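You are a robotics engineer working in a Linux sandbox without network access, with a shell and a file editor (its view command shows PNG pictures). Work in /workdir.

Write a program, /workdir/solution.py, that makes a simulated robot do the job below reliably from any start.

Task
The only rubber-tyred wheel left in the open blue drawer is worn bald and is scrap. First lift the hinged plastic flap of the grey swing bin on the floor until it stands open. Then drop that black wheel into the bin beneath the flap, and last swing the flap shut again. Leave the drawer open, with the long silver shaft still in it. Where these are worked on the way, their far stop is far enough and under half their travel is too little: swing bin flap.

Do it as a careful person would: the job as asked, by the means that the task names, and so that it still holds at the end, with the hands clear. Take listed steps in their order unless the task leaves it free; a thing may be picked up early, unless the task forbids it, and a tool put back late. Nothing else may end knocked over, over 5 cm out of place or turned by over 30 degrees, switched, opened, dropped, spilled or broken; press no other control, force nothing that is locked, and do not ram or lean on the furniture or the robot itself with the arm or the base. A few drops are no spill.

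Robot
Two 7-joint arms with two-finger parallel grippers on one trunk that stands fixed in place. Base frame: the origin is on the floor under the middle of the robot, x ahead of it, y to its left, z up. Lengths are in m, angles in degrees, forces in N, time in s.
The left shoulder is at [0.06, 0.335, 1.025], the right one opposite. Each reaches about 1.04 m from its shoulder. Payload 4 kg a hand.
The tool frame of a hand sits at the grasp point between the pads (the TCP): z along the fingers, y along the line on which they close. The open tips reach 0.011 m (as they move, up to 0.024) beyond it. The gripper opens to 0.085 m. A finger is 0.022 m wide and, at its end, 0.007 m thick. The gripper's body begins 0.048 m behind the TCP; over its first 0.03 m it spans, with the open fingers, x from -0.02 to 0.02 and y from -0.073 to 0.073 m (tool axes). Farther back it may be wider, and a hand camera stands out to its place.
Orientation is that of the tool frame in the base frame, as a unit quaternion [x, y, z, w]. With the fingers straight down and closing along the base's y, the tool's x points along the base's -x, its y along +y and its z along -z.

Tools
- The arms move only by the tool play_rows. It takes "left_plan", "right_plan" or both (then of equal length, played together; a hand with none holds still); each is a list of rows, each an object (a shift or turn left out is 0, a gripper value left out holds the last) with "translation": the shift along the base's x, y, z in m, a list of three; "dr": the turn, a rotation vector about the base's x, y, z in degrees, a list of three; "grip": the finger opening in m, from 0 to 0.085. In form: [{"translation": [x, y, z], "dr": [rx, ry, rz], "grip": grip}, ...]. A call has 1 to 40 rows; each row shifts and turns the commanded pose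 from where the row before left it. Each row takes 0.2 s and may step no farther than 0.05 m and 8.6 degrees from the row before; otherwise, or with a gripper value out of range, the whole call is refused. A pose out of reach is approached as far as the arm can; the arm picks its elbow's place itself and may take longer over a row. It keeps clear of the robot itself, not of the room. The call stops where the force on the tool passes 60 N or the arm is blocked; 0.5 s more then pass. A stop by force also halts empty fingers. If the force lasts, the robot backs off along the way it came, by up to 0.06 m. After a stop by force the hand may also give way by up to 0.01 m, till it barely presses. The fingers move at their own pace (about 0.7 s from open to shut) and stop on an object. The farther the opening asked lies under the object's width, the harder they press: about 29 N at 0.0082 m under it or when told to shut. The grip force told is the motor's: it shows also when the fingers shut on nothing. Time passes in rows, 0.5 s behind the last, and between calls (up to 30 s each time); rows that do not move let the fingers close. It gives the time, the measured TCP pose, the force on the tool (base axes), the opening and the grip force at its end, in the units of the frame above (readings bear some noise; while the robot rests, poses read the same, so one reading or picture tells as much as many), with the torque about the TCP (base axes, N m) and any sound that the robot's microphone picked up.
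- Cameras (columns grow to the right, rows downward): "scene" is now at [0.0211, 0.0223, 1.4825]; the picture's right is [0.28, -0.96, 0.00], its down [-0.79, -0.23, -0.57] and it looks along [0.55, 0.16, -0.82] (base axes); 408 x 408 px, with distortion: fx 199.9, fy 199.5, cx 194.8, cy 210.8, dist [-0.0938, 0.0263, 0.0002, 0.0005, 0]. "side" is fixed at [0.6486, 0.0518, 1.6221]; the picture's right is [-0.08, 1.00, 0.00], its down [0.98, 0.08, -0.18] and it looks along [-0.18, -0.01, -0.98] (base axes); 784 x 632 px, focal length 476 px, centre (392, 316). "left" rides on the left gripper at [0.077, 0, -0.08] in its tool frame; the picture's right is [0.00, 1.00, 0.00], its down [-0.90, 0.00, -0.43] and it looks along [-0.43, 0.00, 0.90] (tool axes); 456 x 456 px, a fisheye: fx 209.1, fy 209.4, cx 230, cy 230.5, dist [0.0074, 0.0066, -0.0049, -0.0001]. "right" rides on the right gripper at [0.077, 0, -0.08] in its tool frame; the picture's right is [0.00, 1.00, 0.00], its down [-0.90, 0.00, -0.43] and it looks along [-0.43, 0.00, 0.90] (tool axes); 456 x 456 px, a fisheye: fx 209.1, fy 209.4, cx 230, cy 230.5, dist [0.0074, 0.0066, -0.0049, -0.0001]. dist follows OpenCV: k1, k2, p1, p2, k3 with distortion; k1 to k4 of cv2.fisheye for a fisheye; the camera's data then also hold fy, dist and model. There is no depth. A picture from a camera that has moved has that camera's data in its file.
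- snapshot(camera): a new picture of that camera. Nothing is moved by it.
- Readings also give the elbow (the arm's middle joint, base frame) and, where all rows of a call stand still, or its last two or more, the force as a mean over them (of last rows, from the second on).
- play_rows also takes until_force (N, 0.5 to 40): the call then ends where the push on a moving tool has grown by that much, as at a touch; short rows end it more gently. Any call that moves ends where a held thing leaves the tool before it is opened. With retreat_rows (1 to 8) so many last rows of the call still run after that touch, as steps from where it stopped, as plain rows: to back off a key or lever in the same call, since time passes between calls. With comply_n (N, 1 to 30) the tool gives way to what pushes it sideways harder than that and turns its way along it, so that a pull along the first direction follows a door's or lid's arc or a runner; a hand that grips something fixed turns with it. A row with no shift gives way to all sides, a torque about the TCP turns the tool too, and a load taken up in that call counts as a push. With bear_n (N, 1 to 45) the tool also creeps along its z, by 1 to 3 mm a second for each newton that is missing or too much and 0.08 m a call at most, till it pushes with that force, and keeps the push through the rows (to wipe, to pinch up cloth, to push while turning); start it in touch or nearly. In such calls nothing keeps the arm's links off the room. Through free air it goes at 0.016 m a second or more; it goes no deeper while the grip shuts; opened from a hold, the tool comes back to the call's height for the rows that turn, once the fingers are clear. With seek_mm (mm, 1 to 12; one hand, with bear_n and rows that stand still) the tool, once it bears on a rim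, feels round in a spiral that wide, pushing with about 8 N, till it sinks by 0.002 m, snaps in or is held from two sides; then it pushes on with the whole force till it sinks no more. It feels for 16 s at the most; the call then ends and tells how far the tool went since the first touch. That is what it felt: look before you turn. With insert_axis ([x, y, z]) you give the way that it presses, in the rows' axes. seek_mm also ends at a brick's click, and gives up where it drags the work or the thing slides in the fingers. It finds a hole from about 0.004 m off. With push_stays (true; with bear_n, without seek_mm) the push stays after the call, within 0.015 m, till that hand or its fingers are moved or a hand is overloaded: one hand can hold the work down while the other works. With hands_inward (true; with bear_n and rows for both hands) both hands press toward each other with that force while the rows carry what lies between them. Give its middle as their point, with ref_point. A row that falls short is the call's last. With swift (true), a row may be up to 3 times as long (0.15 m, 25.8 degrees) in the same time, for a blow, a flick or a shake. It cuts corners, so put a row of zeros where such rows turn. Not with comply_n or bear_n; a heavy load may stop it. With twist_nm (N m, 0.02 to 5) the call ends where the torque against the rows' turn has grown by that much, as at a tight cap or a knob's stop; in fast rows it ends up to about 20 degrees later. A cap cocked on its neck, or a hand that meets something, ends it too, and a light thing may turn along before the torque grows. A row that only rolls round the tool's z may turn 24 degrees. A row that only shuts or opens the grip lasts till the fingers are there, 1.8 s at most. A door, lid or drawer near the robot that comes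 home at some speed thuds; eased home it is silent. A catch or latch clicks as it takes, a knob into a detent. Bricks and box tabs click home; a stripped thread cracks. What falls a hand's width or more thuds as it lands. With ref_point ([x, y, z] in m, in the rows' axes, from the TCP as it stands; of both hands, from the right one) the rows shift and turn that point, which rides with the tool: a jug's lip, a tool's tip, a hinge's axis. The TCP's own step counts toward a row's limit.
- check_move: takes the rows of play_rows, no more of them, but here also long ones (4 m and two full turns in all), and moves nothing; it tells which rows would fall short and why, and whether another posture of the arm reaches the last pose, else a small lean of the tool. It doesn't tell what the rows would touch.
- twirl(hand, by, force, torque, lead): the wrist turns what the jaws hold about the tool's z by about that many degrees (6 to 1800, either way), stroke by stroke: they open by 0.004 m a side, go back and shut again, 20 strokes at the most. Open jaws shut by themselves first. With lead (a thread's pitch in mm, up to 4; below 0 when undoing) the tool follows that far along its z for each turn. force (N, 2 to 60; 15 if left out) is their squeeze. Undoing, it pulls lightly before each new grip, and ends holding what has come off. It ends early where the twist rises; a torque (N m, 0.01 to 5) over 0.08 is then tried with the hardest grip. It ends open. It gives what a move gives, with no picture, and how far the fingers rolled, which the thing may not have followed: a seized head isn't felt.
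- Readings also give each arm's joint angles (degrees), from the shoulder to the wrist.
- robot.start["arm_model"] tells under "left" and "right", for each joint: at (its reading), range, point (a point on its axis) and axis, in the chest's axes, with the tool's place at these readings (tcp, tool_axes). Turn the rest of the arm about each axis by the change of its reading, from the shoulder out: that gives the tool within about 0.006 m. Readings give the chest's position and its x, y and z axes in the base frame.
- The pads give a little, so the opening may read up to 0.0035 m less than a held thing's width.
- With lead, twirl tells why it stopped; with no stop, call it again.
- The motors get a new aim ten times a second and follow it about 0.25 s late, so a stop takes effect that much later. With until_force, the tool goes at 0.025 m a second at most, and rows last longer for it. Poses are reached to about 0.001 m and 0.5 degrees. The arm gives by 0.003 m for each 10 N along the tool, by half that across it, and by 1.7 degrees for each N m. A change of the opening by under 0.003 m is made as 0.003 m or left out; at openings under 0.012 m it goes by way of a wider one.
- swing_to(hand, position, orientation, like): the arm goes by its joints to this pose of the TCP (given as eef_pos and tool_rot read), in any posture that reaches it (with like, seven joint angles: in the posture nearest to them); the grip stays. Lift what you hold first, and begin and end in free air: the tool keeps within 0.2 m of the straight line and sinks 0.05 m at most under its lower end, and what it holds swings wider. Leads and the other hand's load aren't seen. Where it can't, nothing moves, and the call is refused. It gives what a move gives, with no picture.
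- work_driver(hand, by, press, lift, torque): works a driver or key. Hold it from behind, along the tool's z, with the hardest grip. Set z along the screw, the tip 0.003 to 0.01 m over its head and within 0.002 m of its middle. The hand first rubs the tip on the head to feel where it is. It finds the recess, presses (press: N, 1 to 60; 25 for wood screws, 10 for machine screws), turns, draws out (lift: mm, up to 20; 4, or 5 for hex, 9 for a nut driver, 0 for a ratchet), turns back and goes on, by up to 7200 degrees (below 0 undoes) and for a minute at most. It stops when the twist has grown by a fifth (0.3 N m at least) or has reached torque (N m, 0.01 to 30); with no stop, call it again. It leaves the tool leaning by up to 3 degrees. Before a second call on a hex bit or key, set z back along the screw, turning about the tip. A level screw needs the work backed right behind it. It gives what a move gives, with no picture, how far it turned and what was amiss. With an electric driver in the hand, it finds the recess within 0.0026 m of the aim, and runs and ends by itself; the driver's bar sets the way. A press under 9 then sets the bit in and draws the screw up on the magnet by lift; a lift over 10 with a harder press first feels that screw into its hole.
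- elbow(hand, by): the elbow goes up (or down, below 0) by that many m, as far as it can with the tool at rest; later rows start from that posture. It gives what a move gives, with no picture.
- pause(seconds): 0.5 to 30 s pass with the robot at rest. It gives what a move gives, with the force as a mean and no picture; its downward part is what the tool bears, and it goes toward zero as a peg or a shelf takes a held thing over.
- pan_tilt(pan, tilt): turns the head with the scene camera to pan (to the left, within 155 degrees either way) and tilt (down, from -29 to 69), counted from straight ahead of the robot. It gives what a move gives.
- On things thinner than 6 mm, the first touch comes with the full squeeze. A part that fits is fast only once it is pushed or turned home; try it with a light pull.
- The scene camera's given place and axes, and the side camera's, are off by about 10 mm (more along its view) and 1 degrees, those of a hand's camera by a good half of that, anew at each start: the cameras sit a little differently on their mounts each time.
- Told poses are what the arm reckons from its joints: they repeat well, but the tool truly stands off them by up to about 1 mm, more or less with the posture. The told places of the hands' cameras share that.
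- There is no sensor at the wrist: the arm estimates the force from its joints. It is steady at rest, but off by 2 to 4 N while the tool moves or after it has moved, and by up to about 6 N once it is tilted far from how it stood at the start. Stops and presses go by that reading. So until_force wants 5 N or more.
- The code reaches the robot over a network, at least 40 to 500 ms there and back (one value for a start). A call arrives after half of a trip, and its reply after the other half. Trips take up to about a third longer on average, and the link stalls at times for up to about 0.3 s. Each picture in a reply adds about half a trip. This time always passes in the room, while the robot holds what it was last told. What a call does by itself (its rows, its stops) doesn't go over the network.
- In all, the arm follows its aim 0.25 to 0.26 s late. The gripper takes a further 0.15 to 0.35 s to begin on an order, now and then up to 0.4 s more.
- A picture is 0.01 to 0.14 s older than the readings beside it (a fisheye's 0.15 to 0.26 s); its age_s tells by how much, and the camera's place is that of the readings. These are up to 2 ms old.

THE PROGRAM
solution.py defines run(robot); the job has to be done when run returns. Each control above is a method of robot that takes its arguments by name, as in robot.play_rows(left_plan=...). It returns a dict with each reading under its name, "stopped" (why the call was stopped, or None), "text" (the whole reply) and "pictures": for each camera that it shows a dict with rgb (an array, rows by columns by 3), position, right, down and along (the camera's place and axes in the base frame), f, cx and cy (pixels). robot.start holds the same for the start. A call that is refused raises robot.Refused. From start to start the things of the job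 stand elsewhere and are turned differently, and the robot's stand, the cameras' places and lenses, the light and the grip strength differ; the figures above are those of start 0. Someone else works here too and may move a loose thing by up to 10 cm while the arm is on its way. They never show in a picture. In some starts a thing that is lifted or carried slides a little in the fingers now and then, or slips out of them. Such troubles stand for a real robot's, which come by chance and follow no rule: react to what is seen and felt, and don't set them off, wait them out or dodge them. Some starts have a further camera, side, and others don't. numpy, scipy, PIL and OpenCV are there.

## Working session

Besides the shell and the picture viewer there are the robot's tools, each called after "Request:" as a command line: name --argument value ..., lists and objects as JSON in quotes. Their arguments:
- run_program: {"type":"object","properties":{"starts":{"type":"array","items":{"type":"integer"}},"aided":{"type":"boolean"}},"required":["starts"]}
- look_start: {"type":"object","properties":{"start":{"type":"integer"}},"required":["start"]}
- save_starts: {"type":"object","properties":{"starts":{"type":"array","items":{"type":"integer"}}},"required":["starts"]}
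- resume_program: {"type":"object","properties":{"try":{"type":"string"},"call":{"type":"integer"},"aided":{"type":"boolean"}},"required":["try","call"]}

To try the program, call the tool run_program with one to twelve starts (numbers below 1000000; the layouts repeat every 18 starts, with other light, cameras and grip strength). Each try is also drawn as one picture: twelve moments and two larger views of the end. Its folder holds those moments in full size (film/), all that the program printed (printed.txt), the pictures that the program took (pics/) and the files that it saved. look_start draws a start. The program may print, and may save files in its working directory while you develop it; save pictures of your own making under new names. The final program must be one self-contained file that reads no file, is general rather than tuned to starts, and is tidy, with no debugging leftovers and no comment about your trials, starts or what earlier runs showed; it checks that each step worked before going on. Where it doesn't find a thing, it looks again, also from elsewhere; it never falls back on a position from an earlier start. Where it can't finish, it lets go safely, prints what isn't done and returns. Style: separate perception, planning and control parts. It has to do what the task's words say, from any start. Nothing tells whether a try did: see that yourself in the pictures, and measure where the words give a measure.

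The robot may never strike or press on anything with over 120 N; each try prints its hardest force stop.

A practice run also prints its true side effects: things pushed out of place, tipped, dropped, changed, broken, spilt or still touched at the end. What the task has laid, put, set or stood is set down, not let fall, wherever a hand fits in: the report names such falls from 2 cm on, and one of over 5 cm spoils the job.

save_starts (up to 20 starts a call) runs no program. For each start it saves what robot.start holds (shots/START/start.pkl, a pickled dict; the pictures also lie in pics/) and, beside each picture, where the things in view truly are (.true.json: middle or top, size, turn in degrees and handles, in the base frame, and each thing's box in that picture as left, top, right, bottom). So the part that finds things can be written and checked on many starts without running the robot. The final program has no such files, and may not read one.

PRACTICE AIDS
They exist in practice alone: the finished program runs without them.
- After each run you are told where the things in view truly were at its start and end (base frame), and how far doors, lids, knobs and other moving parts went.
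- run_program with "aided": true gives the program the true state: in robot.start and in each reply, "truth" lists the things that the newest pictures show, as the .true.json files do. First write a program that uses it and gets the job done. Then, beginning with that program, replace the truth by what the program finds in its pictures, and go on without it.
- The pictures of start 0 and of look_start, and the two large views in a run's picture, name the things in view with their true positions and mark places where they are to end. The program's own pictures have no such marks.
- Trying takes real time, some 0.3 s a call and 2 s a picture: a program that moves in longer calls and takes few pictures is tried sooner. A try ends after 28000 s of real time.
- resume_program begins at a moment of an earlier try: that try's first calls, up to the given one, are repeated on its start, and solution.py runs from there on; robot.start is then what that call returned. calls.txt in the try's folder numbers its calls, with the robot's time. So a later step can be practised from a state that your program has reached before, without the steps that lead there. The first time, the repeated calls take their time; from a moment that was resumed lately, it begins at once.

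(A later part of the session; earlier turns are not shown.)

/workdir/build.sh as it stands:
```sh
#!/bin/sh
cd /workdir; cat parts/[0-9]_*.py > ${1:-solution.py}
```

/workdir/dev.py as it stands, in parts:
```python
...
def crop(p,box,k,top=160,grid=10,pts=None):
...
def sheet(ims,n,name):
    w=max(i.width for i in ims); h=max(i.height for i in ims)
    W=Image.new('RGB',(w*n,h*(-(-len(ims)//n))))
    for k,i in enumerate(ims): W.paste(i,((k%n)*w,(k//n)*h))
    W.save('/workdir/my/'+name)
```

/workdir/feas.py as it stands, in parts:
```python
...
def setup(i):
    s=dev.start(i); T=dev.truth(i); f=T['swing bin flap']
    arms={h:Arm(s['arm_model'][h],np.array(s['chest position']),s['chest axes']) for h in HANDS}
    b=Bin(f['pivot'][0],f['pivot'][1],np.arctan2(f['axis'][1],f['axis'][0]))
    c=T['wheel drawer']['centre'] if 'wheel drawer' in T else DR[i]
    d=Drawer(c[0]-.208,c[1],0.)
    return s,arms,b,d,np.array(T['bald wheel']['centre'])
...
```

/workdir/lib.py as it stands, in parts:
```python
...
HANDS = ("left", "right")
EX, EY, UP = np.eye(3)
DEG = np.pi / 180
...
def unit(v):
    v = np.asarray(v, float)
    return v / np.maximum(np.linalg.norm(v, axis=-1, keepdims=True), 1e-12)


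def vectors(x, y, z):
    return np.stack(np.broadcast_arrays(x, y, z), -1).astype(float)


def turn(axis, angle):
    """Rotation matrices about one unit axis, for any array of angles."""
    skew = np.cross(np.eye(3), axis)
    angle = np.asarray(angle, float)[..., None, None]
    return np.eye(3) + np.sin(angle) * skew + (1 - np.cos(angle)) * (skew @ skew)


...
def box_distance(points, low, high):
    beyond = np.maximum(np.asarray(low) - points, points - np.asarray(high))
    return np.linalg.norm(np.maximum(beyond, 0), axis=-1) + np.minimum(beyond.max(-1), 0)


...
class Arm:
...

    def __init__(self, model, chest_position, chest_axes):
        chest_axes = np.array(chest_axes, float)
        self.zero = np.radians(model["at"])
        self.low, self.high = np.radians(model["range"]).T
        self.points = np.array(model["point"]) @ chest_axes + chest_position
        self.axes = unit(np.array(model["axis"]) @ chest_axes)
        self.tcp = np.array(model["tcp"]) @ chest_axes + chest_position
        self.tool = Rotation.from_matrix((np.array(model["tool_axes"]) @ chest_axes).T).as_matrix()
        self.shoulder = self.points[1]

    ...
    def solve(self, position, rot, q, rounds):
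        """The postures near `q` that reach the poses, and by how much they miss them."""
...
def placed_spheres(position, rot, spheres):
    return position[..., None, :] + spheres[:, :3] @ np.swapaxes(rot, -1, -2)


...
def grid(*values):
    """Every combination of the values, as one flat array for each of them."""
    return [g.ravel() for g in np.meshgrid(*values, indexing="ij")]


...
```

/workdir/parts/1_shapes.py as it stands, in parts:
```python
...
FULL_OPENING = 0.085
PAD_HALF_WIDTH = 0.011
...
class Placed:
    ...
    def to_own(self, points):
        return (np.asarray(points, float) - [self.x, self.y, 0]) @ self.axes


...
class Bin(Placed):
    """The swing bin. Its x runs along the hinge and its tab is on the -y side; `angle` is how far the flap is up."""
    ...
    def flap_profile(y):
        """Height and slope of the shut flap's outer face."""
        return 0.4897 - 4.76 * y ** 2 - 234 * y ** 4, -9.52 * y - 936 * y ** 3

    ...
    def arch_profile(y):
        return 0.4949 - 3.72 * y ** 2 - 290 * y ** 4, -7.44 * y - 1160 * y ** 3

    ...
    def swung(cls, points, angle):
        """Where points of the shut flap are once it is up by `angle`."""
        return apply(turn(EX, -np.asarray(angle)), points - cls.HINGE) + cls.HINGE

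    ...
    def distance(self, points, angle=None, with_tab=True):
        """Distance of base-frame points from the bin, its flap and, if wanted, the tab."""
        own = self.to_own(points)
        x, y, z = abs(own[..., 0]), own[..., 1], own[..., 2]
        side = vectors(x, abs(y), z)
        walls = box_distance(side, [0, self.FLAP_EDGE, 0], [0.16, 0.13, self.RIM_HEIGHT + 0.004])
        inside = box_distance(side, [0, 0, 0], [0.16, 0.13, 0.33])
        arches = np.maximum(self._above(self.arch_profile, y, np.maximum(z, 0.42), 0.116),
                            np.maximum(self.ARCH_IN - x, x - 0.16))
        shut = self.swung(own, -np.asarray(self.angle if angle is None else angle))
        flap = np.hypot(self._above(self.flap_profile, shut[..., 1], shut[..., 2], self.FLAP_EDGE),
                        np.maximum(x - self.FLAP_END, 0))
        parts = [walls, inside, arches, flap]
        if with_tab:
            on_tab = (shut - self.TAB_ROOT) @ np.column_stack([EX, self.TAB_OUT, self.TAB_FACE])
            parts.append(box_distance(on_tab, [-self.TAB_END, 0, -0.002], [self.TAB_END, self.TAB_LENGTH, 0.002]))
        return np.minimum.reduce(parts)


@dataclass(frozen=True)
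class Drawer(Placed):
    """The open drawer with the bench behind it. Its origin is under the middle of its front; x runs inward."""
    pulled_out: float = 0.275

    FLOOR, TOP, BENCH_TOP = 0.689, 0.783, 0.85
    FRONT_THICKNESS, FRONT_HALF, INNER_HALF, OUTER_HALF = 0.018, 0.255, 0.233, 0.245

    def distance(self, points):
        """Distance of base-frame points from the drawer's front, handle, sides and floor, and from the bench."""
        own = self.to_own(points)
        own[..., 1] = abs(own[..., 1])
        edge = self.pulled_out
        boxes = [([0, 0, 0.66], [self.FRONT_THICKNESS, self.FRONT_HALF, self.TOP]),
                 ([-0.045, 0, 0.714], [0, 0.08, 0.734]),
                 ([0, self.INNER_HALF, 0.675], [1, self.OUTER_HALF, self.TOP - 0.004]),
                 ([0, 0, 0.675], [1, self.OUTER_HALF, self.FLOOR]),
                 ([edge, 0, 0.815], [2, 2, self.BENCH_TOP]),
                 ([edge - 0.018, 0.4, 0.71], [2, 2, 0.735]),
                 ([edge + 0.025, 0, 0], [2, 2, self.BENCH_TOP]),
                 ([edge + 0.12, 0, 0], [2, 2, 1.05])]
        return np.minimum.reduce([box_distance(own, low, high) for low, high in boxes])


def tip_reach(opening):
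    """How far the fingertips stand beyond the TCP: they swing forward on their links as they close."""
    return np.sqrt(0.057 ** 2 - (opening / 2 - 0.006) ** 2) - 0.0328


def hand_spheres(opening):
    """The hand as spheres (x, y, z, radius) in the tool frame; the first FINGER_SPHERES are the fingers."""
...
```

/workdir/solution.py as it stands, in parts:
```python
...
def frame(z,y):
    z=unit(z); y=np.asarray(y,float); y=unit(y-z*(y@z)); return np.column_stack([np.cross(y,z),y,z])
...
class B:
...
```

```bash
cd /workdir/parts; cat > 2_perception.py <<'EOF'
# ======================================================================================================================
# Perception
# ======================================================================================================================

CELL = 0.005                                    # grid of the views from above
WORKSPACE = ((0.1, 1.15), (-0.95, 0.95))        # x and y range in which things are looked for


class View:
    """One picture with its camera. A hand's picture also knows the tool's pose and what the hand hides."""

    def __init__(self, name, picture, tool=None, opening=FULL_OPENING):
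        self.name, self.picture, self.tool, self.opening = name, picture, tool, opening
        self.position = np.array(picture["position"], float)
        self.axes = np.column_stack([picture["right"], picture["down"], picture["along"]])
        self.focal = np.array([picture["f"], picture.get("fy", picture["f"])])
        self.centre = np.array([picture["cx"], picture["cy"]])
        rgb = cv2.GaussianBlur(picture["rgb"].astype(np.float32), (0, 0), 0.7)
        self.light = np.log(rgb.mean(2) + 8)
        self.warmth = np.log((rgb[..., 0] + 12) / (rgb[..., 2] + 12))
        self.free = np.zeros(self.light.shape, np.uint8)
        self.free[3:-3, 3:-3] = 1
        if picture.get("model") == "fisheye":
            rows, columns = np.indices(self.light.shape)
            self.free[np.hypot(columns - self.centre[0], rows - self.centre[1]) > 0.475 * len(rows)] = 0
        self.inside = self.free.copy()
        self.hide_hand()

    def moved(self, offset):
        """The camera's place and axes after a shift and a small turn in its own axes."""
        return self.position + self.axes @ offset[:3], self.axes @ Rotation.from_rotvec(offset[3:]).as_matrix()

    def remount(self, offset):
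        self.position, self.axes = self.moved(offset)
        self.hide_hand()

    def hide_hand(self):
        if self.tool is None:
            return
        self.free = self.inside.copy()
        spheres = hand_spheres(self.opening)
        spheres = spheres[(spheres[:, 2] > -0.09) & (spheres[:, 0] < 0.03)]
        centres = placed_spheres(*self.tool, spheres)
        radii = self.focal[0] * (spheres[:, 3] + 0.005) / np.linalg.norm(centres - self.position, axis=1)
        for pixel, radius in zip(self.project(centres), radii):
            cv2.circle(self.free, (int(pixel[0]), int(pixel[1])), int(1.1 * radius), 0, -1)

    def project(self, points, offset=None):
        position, axes = (self.position, self.axes) if offset is None else self.moved(offset)
        own = (points - position) @ axes
        flat, depth = own[..., :2], own[..., 2:]
        model, k = self.picture.get("model"), self.picture.get("dist")
        if model == "fisheye":
            radius = np.maximum(np.linalg.norm(flat, axis=-1, keepdims=True), 1e-9)
            angle = np.minimum(np.arctan2(radius, depth), 1.5)
            flat = flat / radius * angle * np.polyval([k[3], k[2], k[1], k[0], 1], angle ** 2)
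        else:
            flat = flat / np.maximum(depth, 1e-3)
            if model == "radial":
                square = np.minimum(np.sum(flat ** 2, -1, keepdims=True), 4)
                flat = flat * np.polyval([k[4], k[1], k[0], 1], square)
        return self.centre + self.focal * flat

    def read(self, image, pixels):
        return map_coordinates(image, [pixels[..., 1], pixels[..., 0]], order=1, mode="constant")

    def shows(self, points):
        return self.read(self.free.astype(np.float32), self.project(points)) > 0.99

    def lay_out(self, points):
        """Light, warmth and validity at a grid of points."""
        pixels = self.project(points).astype(np.float32)
        light, warmth, free = (cv2.remap(image, pixels[..., 0], pixels[..., 1], cv2.INTER_LINEAR)
                               for image in (self.light, self.warmth, self.free.astype(np.float32)))
        return light, warmth, free > 0.99


@dataclass
class Edges:
    """Points on a thing's edges with the edges' directions. `darker` points to an edge's dark side, or is zero."""
    points: np.ndarray
    along: np.ndarray
    darker: np.ndarray

    @classmethod
    def of(cls, curves):
        """From (points, darker) pairs, one for each curve."""
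        return cls(np.vstack([points for points, _ in curves]),
                   np.vstack([unit(np.gradient(points, axis=0)) for points, _ in curves]),
                   np.vstack([np.zeros_like(points) + darker for points, darker in curves]))

    def placed(self, position, rot):
        return Edges(self.points @ rot.T + position, self.along @ rot.T, self.darker @ rot.T)

    def __getitem__(self, chosen):
        return Edges(self.points[chosen], self.along[chosen], self.darker[chosen])


def finger_edges(opening):
    """The pads' edges as the hand's own camera sees them, in the tool frame."""
    tip, gap, share = tip_reach(opening), opening / 2, np.linspace(0.15, 0.85, 7)
    near, curves = PAD_HALF_WIDTH, []
    for side in (-1, 1):
        curves += [(vectors(near, side * gap, tip - 0.034 * share), -side * EY),
                   (vectors(-near, side * gap, tip - 0.03 * share), 0),
                   (vectors(near * (1 - 2 * share), side * gap, tip), 0),
                   (vectors(near, side * (gap + 0.0075 * share[1:-1]), tip), 0),
                   (vectors(near, side * (gap + 0.0075), tip - 0.03 * share), 0)]
    return Edges.of(curves)


def flap_edges(bin_):
    across, along = np.linspace(-0.102, 0.102, 19), np.linspace(-0.115, 0.115, 13)
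    curves = []
    for side in (-1, 1):
        curves += [(vectors(side * Bin.FLAP_END, across, Bin.flap_profile(across)[0]),
                    side * EX * (bin_.angle < 3 * DEG)),
                   (vectors(along, side * Bin.FLAP_EDGE, Bin.flap_profile(Bin.FLAP_EDGE)[0]), 0)]
    edges = Edges.of(curves).placed(-Bin.HINGE, np.eye(3)).placed(Bin.HINGE, turn(EX, -bin_.angle))
    return edges.placed([bin_.x, bin_.y, 0], bin_.axes)


def bin_edges(bin_):
    across, along = np.linspace(-0.1, 0.1, 19), np.linspace(-0.1, 0.1, 13)
    curves = []
    for side in (-1, 1):
        curves += [(vectors(side * Bin.ARCH_IN, across, Bin.arch_profile(across)[0]), -side * EX),
                   (vectors(side * Bin.ARCH_OUT, across[3:-3], Bin.arch_profile(across[3:-3])[0]), 0),
                   (vectors(along, side * Bin.RIM_OUT, Bin.RIM_HEIGHT), 0)]
    hood, flap = Edges.of(curves).placed([bin_.x, bin_.y, 0], bin_.axes), flap_edges(bin_)
    return Edges(*(np.vstack(pair) for pair in zip(vars(hood).values(), vars(flap).values())))


def drawer_edges(drawer):
    across, inward = np.linspace(-0.22, 0.22, 21), np.linspace(0.03, 0.24, 15)
    curves = [(vectors(0, across, Drawer.TOP), 0), (vectors(Drawer.FRONT_THICKNESS, across, Drawer.TOP), 0),
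              (vectors(drawer.pulled_out, across, Drawer.BENCH_TOP), 0)]
    curves += [(vectors(inward, side * half, Drawer.TOP - 0.005), 0)
               for side, half in product((-1, 1), (Drawer.INNER_HALF, Drawer.OUTER_HALF))]
    return Edges.of(curves).placed([drawer.x, drawer.y, 0], drawer.axes)


def in_sight(eye, points, *things):
    """Whether the lines from `points` to `eye` pass all the things."""
    length = np.linalg.norm(eye - points, axis=-1, keepdims=True)
    steps = np.minimum(np.r_[0.005:0.15:0.004, 0.15:0.6:0.012], length)
    line = points[..., None, :] + steps[..., None] * unit(eye - points)[..., None, :]
    clear = np.ones(line.shape[:-2], bool)
    for thing in filter(None, things):
        clear &= ~thing.blocks(line).any(-1)
    return clear


def edge_profiles(view, edges, reach, offset=None):
    """The picture's contrast across each edge, at shifts of up to `reach` pixels from where the edge should be."""
    pixels = view.project(edges.points, offset)
    along = unit(view.project(edges.points + 0.001 * edges.along, offset) - pixels)
    normal = along[:, ::-1] * [-1, 1]
    shifts = np.arange(-reach - 0.5, reach + 0.51, 0.25)
    band = (pixels[:, None, None] + shifts[:, None, None] * normal[:, None, None]
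            + np.arange(-2, 3)[:, None] * along[:, None, None])
    light, warmth = (view.read(image, band).mean(2) for image in (view.light, view.warmth))
    light, warmth = light[:, 4:] - light[:, :-4], warmth[:, 4:] - warmth[:, :-4]
    dark_side = np.sum((view.project(edges.points + 0.001 * edges.darker, offset) - pixels) * normal, 1)
    contrast = np.where(abs(dark_side)[:, None] > 0.05, -np.sign(dark_side)[:, None] * light, np.hypot(light, warmth))
    return pixels, normal, shifts[2:-2], contrast


def match_edges(view, edges, reach, offset=None):
    """The nearest clear edge in the picture for each model point: pixels, normals, and whether there is one."""
    pixels, normal, shifts, contrast = edge_profiles(view, edges, reach, offset)
    peak = (contrast >= np.roll(contrast, 1, 1)) & (contrast > np.roll(contrast, -1, 1)) & (contrast > 0.02)
    peak[:, [0, -1]] = False
    merit = peak * np.sqrt(abs(contrast)) * np.exp(-(shifts / reach) ** 2)
    return pixels + shifts[merit.argmax(1), None] * normal, normal, peak.any(1)


def edge_support(view, edges, offset=None):
    """For each model point, from 0 to 1: how clearly the picture has an edge just there."""
    contrast = np.maximum(edge_profiles(view, edges, 1.0, offset)[3].max(1), 0)
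    return contrast ** 2 / (contrast ** 2 + 0.04 ** 2)


class Tracker:
    """Keeps one joint estimate of the bin, the drawer, and how the hands' cameras really sit on their mounts.

    Each picture refines it by drawing the projected edges of a model onto the edges that the picture shows.
    """
    SLOTS = {"bin": slice(0, 4), "drawer": slice(4, 8), "left": slice(8, 14), "right": slice(14, 20)}
    MODELS = {"bin": (Bin, bin_edges), "drawer": (Drawer, drawer_edges)}
    MOUNT_SPREAD = np.array([0.005] * 3 + [0.6 * DEG] * 3)
    PICTURE_SPREAD = np.array([0.0006] * 3 + [0.15 * DEG] * 3)

    def __init__(self):
        self.mean = np.zeros(20)
        self.covariance = np.diag(np.r_[np.ones(8), self.MOUNT_SPREAD, self.MOUNT_SPREAD] ** 2)
        self.known = set()

    def __getitem__(self, name):
        return self.MODELS[name][0](*self.mean[self.SLOTS[name]]) if name in self.known else None

    def mount(self, hand):
        return self.mean[self.SLOTS[hand]].copy()

    def assume(self, name, thing, spread):
        """Starts the estimate of a thing afresh."""
        slot = self.SLOTS[name]
        self.mean[slot] = list(vars(thing).values())
        self.covariance[slot] = self.covariance[:, slot] = 0
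        self.covariance[slot, slot] = np.diag(np.square(spread))
        self.known.add(name)

    def calibrate(self, view):
        """Finds the camera's mount from the open fingers in its picture."""
        edges = finger_edges(view.opening).placed(*view.tool)
        slot, guess = self.SLOTS[view.name], np.zeros(6)
        pixel_steps = np.column_stack(grid(*[np.arange(-0.012, 0.0121, 0.001)] * 2, np.arange(-0.012, 0.0121, 0.003)))
        guess[:3] = max(pixel_steps, key=lambda step: self._finger_score(view, edges, step))
        self.mean[slot] = guess
        self.covariance[slot] = self.covariance[:, slot] = 0
        self.covariance[slot, slot] = np.diag(self.MOUNT_SPREAD ** 2)
        view.remount(guess)
        return self._fit(view, lambda mean: edges, lambda mean: np.ones(len(edges.points), bool), 4, 0.5)

    @staticmethod
    def _finger_score(view, edges, step):
        offset = np.r_[step, 0, 0, 0]
        pixels = view.project(edges.points, offset)
        normal = unit(view.project(edges.points + 0.001 * edges.along, offset) - pixels)[:, ::-1] * [-1, 1]
        contrast = abs(view.read(view.light, pixels + 1.5 * normal) - view.read(view.light, pixels - 1.5 * normal))
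        return np.sum(contrast / (contrast + 0.15))

    def seen(self, view, edges, name, thing):
        other = self["drawer"] if name == "bin" else None
        return view.shows(edges.points) & in_sight(view.position, edges.points, thing, other)

    def refine(self, name, view, reach=6, needed=0.55):
        """Fits a thing to a hand's picture. Returns whether it fits; only then is the estimate changed."""
        kind, edges_of = self.MODELS[name]

        def edges_at(mean):
            return edges_of(kind(*mean[self.SLOTS[name]]))

        return self._fit(view, edges_at,
                         lambda mean: self.seen(view, edges_at(mean), name, kind(*mean[self.SLOTS[name]])),
                         reach, needed)

    def _fit(self, view, edges_at, seen_at, reach, needed):
        """Iterated Kalman update with robust weights; six more unknowns take up this one picture's own error."""
        slot, start = self.SLOTS[view.name], np.r_[self.mean, np.zeros(6)]
        prior = np.zeros((26, 26))
        prior[:20, :20], prior[20:, 20:] = np.linalg.inv(self.covariance), np.diag(self.PICTURE_SPREAD ** -2.0)

        def offset(state):
            return state[slot] - start[slot] + state[20:]

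        state, seen = start.copy(), None
        for done, radius in enumerate(np.geomspace(reach, 2, 9)):
            seen = seen_at(state) if done % 4 == 0 else seen
            if seen.sum() < 30:
                return False
            found, normal, matched = match_edges(view, edges_at(state)[seen], radius, offset(state))

            def misfit(trial):
                return np.sum((view.project(edges_at(trial).points[seen], offset(trial)) - found) * normal, 1)

            error = misfit(state)
            slopes = np.column_stack([(misfit(state + 1e-6 * step) - error) / 1e-6 for step in np.eye(26)])
            change = np.zeros(26)
            for _ in range(4):
                weight = 0.7 * matched / (1 + ((error + slopes @ change) / (0.3 * radius)) ** 2)
                information = prior + slopes.T @ (weight[:, None] * slopes)
                change = -np.linalg.solve(information, slopes.T @ (weight * error) + prior @ (state - start))
            state = state + change
        self.agreement = np.mean(matched & (abs(error + slopes @ change) < 1.0))
        if self.agreement < needed:
            return False
        self.mean, self.covariance = state[:20], np.linalg.inv(information)[:20, :20]
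        view.remount(state[slot] - start[slot])
        return True


def floor_grid(area):
    (x0, x1), (y0, y1) = area
    return np.meshgrid(np.arange(x0, x1, CELL), np.arange(y0, y1, CELL), indexing="ij")


def best_places(scores, xs, ys, yaws, count):
    """The highest peaks of a (yaw, x, y) score array that lie apart, as (x, y, yaw, score)."""
    flat, places = scores.max(0), []
    for _ in range(count):
        i, j = np.unravel_index(flat.argmax(), flat.shape)
        places.append((xs[i, j], ys[i, j], yaws[scores[:, i, j].argmax()], flat[i, j]))
        flat = np.where(np.hypot(xs - xs[i, j], ys - ys[i, j]) < 0.03, -np.inf, flat)
    return places


def floor_warmth(view):
    """The camera's colour cast, taken from the greyish parts of its picture."""
    warmth = view.warmth[view.free > 0]
    return np.median(warmth[abs(warmth - np.median(warmth)) < 0.25])


def search_drawer(views):
    """Rough places of the open drawer: a wooden tray behind a blue front, with no wood beside it."""
    xs, ys = floor_grid(WORKSPACE)
    wood, blue = np.zeros((2,) + xs.shape, np.float32)
    for view in views:
        _, warmth, free = view.lay_out(vectors(xs, ys, Drawer.TOP))
        warmth = warmth - floor_warmth(view)
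        wood += free * np.clip((warmth - 0.15) / 0.1, -1, 1) / len(views)
        blue += free * np.clip((-warmth - 0.15) / 0.15, 0, 1) / len(views)
    yaws = np.radians(np.arange(-30, 31, 3))
    around = vectors(*floor_grid([(-0.4, 0.4001)] * 2), 0)
    scores = []
    for yaw in yaws:
        own = around @ turn(UP, yaw)
        x, y = own[..., 0], abs(own[..., 1])
        front = (x > -0.002) & (x < Drawer.FRONT_THICKNESS) & (y < Drawer.FRONT_HALF)
        tray = (x > Drawer.FRONT_THICKNESS) & (x < 0.16) & (y < Drawer.OUTER_HALF)
        margin = (x > -0.03) & (x < 0.16) & (y < Drawer.OUTER_HALF + 0.05) & ~tray
        scores.append(cv2.filter2D(wood, -1, (tray / tray.sum() - margin / margin.sum()) / 2,
                                   borderType=cv2.BORDER_CONSTANT)
                      + cv2.filter2D(blue, -1, front / front.sum() / 2, borderType=cv2.BORDER_CONSTANT))
    return [(Drawer(x, y, yaw), score) for x, y, yaw, score in best_places(np.array(scores), xs, ys, yaws, 2)]


def search_bin(views, area=WORKSPACE, angle=0.0, count=4):
    """Rough places of the bin: where a grey patch has edges that run like those of its hood and flap."""
    xs, ys = floor_grid([(low - 0.2, high + 0.2) for low, high in area])
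    shape = Bin(0, 0, 0, angle)
    edges = bin_edges(shape)
    edges = edges[in_sight(3 * UP, edges.points, shape) & (abs(edges.along[:, 2]) < 0.75)]
    levels, level_of = np.unique(np.round(edges.points[:, 2] / 0.015), return_inverse=True)
    fields = np.zeros((len(levels),) + xs.shape, np.complex64)
    coloured = np.zeros(xs.shape, np.float32)
    for view in views:
        for field_, level in zip(fields, levels):
            light, warmth, free = view.lay_out(vectors(xs, ys, 0.015 * level))
            free = cv2.erode(free.astype(np.uint8), np.ones((3, 3)))
            slope = (cv2.Sobel(light, -1, 0, 1) + 1j * cv2.Sobel(light, -1, 1, 0)) / 8
            runs = free * slope ** 2 / (abs(slope) ** 2 + 0.025 ** 2) / len(views)
            field_ += cv2.GaussianBlur(runs.real, (0, 0), 1) + 1j * cv2.GaussianBlur(runs.imag, (0, 0), 1)
        coloured += free * np.clip(abs(warmth - floor_warmth(view)) / 0.2 - 1, 0, 1) / len(views)
    yaws = np.radians(np.arange(0, 360 if angle else 180, 4))
    edge = round(0.2 / CELL)
    inner = (slice(edge, -edge),) * 2
    scores = np.zeros((len(yaws),) + xs[inner].shape, np.float32)
    for score, yaw in zip(scores, yaws):
        turned = edges.placed(0, turn(UP, yaw))
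        expected = np.conj(-(turned.along[:, 0] + 1j * turned.along[:, 1]) ** 2).astype(np.complex64)
        for (i, j), level, direction in zip(np.round(turned.points[:, :2] / CELL).astype(int), level_of, expected):
            score += (fields[level, edge + i:i - edge, edge + j:j - edge] * direction).real
    scores = scores / len(edges.points) - 0.3 * cv2.blur(coloured, (36, 36))[inner]
    return [(Bin(x, y, yaw, angle), score) for x, y, yaw, score in best_places(scores, xs[inner], ys[inner], yaws, count)]


EOF
python3 - <<'EOF'
import re
p='/workdir/parts/1_shapes.py'; s=open(p).read()
s=s.replace('''        return np.minimum.reduce(parts)

''','''        return np.minimum.reduce(parts)

    def blocks(self, points):
        """Whether base-frame points lie in the material of the bin or just under the flap's face."""
        own = self.to_own(points)
        x, y, z = abs(own[..., 0]), abs(own[..., 1]), own[..., 2]
        shut = self.swung(own, -self.angle)
        under = self.flap_profile(shut[..., 1])[0] - shut[..., 2]
        flap = (x < self.FLAP_END - 0.001) & (abs(shut[..., 1]) < self.FLAP_EDGE) & (under > 0.001) & (under < 0.015)
        arches = (x > self.ARCH_IN + 0.001) & (x < self.ARCH_OUT) & (z < self.arch_profile(y)[0] - 0.001)
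        return flap | arches | ((x < self.ARCH_OUT) & (y < self.RIM_OUT - 0.002) & (z < self.RIM_HEIGHT - 0.003))

''')
s=s.replace('''        return np.minimum.reduce([box_distance(own, low, high) for low, high in boxes])

''','''        return np.minimum.reduce([box_distance(own, low, high) for low, high in boxes])

    def blocks(self, points):
        return self.distance(points) < -0.001

''')
open(p,'w').write(s)
EOF
cd ..; ./build.sh lib.py; cat > percep1.py <<'EOF'
from feas import *
import sys
np.set_printoptions(precision=1,suppress=True,linewidth=180)
def views_of(s):
    V={}
    for n,p in s['pictures'].items():
        tool=(np.array(s[n+'_eef_pos']),Rotation.from_quat(s[n+'_tool_rot']).as_matrix()) if n in HANDS else None
        V[n]=View(n,p,tool)
    return V
def wrap(a,m=180): return (np.degrees(a)+m/2)%m-m/2
if __name__=='__main__':
  ims=[]
  for i in range(18):
    s,arms,b,d,w=setup(i); V=views_of(s); tr=Tracker(); t=time.time(); out=f'{i:2d}'
    for h in HANDS:
        ok=tr.calibrate(V[h]); out+=f' {h[0]} {tr.agreement:.2f} {tr.mount(h)[:3]*1000}'
        e=finger_edges(.085).placed(*V[h].tool); p={**s['pictures'][h],'position':V[h].position,'right':V[h].axes[:,0],'down':V[h].axes[:,1],'along':V[h].axes[:,2]}
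        if i<6: ims.append(dev.crop(p,(110,255,350,335),3,170,0,e.points))
    t1=time.time()-t; vs=[V[k] for k in ('scene','left','right')]
    D=search_drawer(vs); t2=time.time()-t; B=search_bin(vs); t3=time.time()-t
    out+=f' D {(D[0][0].x-d.x)*1000:4.0f} {(D[0][0].y-d.y)*1000:4.0f} {wrap(D[0][0].yaw):3.0f} {D[0][1]:.2f} B '+' | '.join(f'{(c.x-b.x)*1000:4.0f} {(c.y-b.y)*1000:4.0f} {wrap(c.yaw-b.yaw):3.0f} {sc:.2f}' for c,sc in B[:3])
    print(out,f'{t1:.1f} {t2:.1f} {t3:.1f}',flush=True)
  dev.sheet(ims,2,'a.png')
EOF
python3 percep1.py
```

```text
 0 l 0.79 [-2.3 -1.4 -3.5] r 0.74 [-0.4  2.4 -5.9] D   -7   40   0 0.67 B    4  -12  -0 0.45 |   14  -42  -4 0.33 |  -26   -7  -0 0.31 1.2 1.4 2.0
 1 l 0.70 [-3.2 -1.3 12.6] r 0.77 [1.7 3.2 3.9] D    3   45   0 0.50 B   -2   -5   2 0.40 |  -32   -5  10 0.33 |   28  -15  -6 0.29 1.2 1.4 2.0
 2 l 0.64 [0.8 4.6 1.2] r 0.65 [3.2 4.2 8.3] D  -22  -50   6 0.61 B    3   -2   2 0.54 |   33   -7   2 0.33 |  -27   -2  10 0.33 1.2 1.4 2.0
 3 l 0.70 [-0.7  3.8 -3.1] r 0.73 [-2.4  3.1 -2.3] D   -7   55   0 0.71 B   -2   -3  -1 0.50 |  -32  -18  -5 0.33 |   18   22  11 0.30 1.2 1.4 2.0
 4 l 0.64 [ 5.7  3.  -2.6] r 0.76 [ 5.6  2.5 10.9] D   -2   40   3 0.60 B   -4   -6  -1 0.32 |  -34   -6   3 0.24 |  -89 -701  -1 0.22 1.3 1.5 2.0
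 5 l 0.65 [-1.2 -1.2  1.2] r 0.67 [-0.4  0.5  5.3] D  293  720  -3 0.57 B   -3   -3  -0 0.40 |  -13  -33  -4 0.31 |  -33   -8   4 0.26 1.3 1.5 2.0
 6 l 0.48 [ 0. -5. 12.] r 0.83 [ 1.8  6.2 -6.4] D  273  575  -3 0.58 B   -5  -11   1 0.49 |    0   19   5 0.33 |  -10  -41   1 0.33 1.2 1.4 2.0
 7 l 0.68 [1.2 1.8 6.7] r 0.58 [  3.3  -6.4 -13. ] D  303  585   0 0.55 B    0    7  -0 0.48 |   10   37   4 0.38 |  -10  -23  -0 0.36 1.2 1.4 2.0
 8 l 0.76 [ 1.9 -0.7  3.6] r 0.61 [ 1.1 -4.7  4.3] D   -7  130   0 0.57 B   -2   -4   1 0.47 |  -32   -9   1 0.36 |   28   -4  -7 0.30 1.3 1.5 2.1
 9 l 0.64 [ 0.   6.7 -2.1] r 0.67 [-4.  10.8  4.9] D   43   65   0 0.54 B   -4   -8   1 0.48 |  -24  -33  -3 0.36 |  -49  -83   1 0.31 1.2 1.4 2.0
10 l 0.59 [-4.2  2.1  5. ] r 0.71 [ 8.2 -2.  -0.4] D   -2   30   0 0.60 B    0   -5  -1 0.44 |  -25   15   3 0.32 |    5   25  -1 0.27 1.2 1.5 2.0
11 l 0.70 [ -1.6   3.8 -12.6] r 0.56 [ 3.7 -2.3  2.8] D   -7   65   0 0.74 B  -13   17  -6 0.26 |  -43   22  -6 0.20 | -243   -3   2 0.19 1.2 1.4 2.0
12 l 0.64 [ 3.1 -5.7  0.4] r 0.47 [ 3. -5.  3.] D   -7   35   0 0.64 B   -2   -1  -1 0.43 |   18   89   7 0.33 |   23  119  11 0.29 1.3 1.5 2.1
13 l 0.64 [-4.9  4.4 -9.1] r 0.58 [-2.4 -3.  11.9] D   48   50   0 0.68 B   -5    2   3 0.48 |  -30   22  11 0.30 |  -30  -18   3 0.30 1.2 1.5 2.1
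14 l 0.48 [-9.  5.  3.] r 0.77 [-6.5  9.  -4. ] D  -27 -115   6 0.50 B  -10   -5   2 0.49 |  -30  -30   2 0.35 |  -40   10  14 0.30 1.2 1.5 2.1
15 l 0.61 [ 1.9 -4.8  2.5] r 0.61 [-1.5  4.7 -3.3] D  303  555   0 0.53 B   -4   -1  -1 0.40 |  -29   19   7 0.30 |   16  -26  -5 0.27 1.2 1.5 2.0
16 l 0.73 [ 5.   7.7 -5.1] r 0.65 [ 6.5 -5.8 -7. ] D  -22   15  -3 0.95 B -101  217  -2 0.23 | -146  212  -2 0.21 | -311  -23  -2 0.18 1.3 1.5 2.1
17 l 0.52 [ 4.9  0.6 11.7] r 0.67 [ 1.1 -3.5  3. ] D  -32  -45   6 0.54 B   -4    2   0 0.38 |   16   27  12 0.25 |  -24  -23  -8 0.23 1.2 1.4 2.0
```

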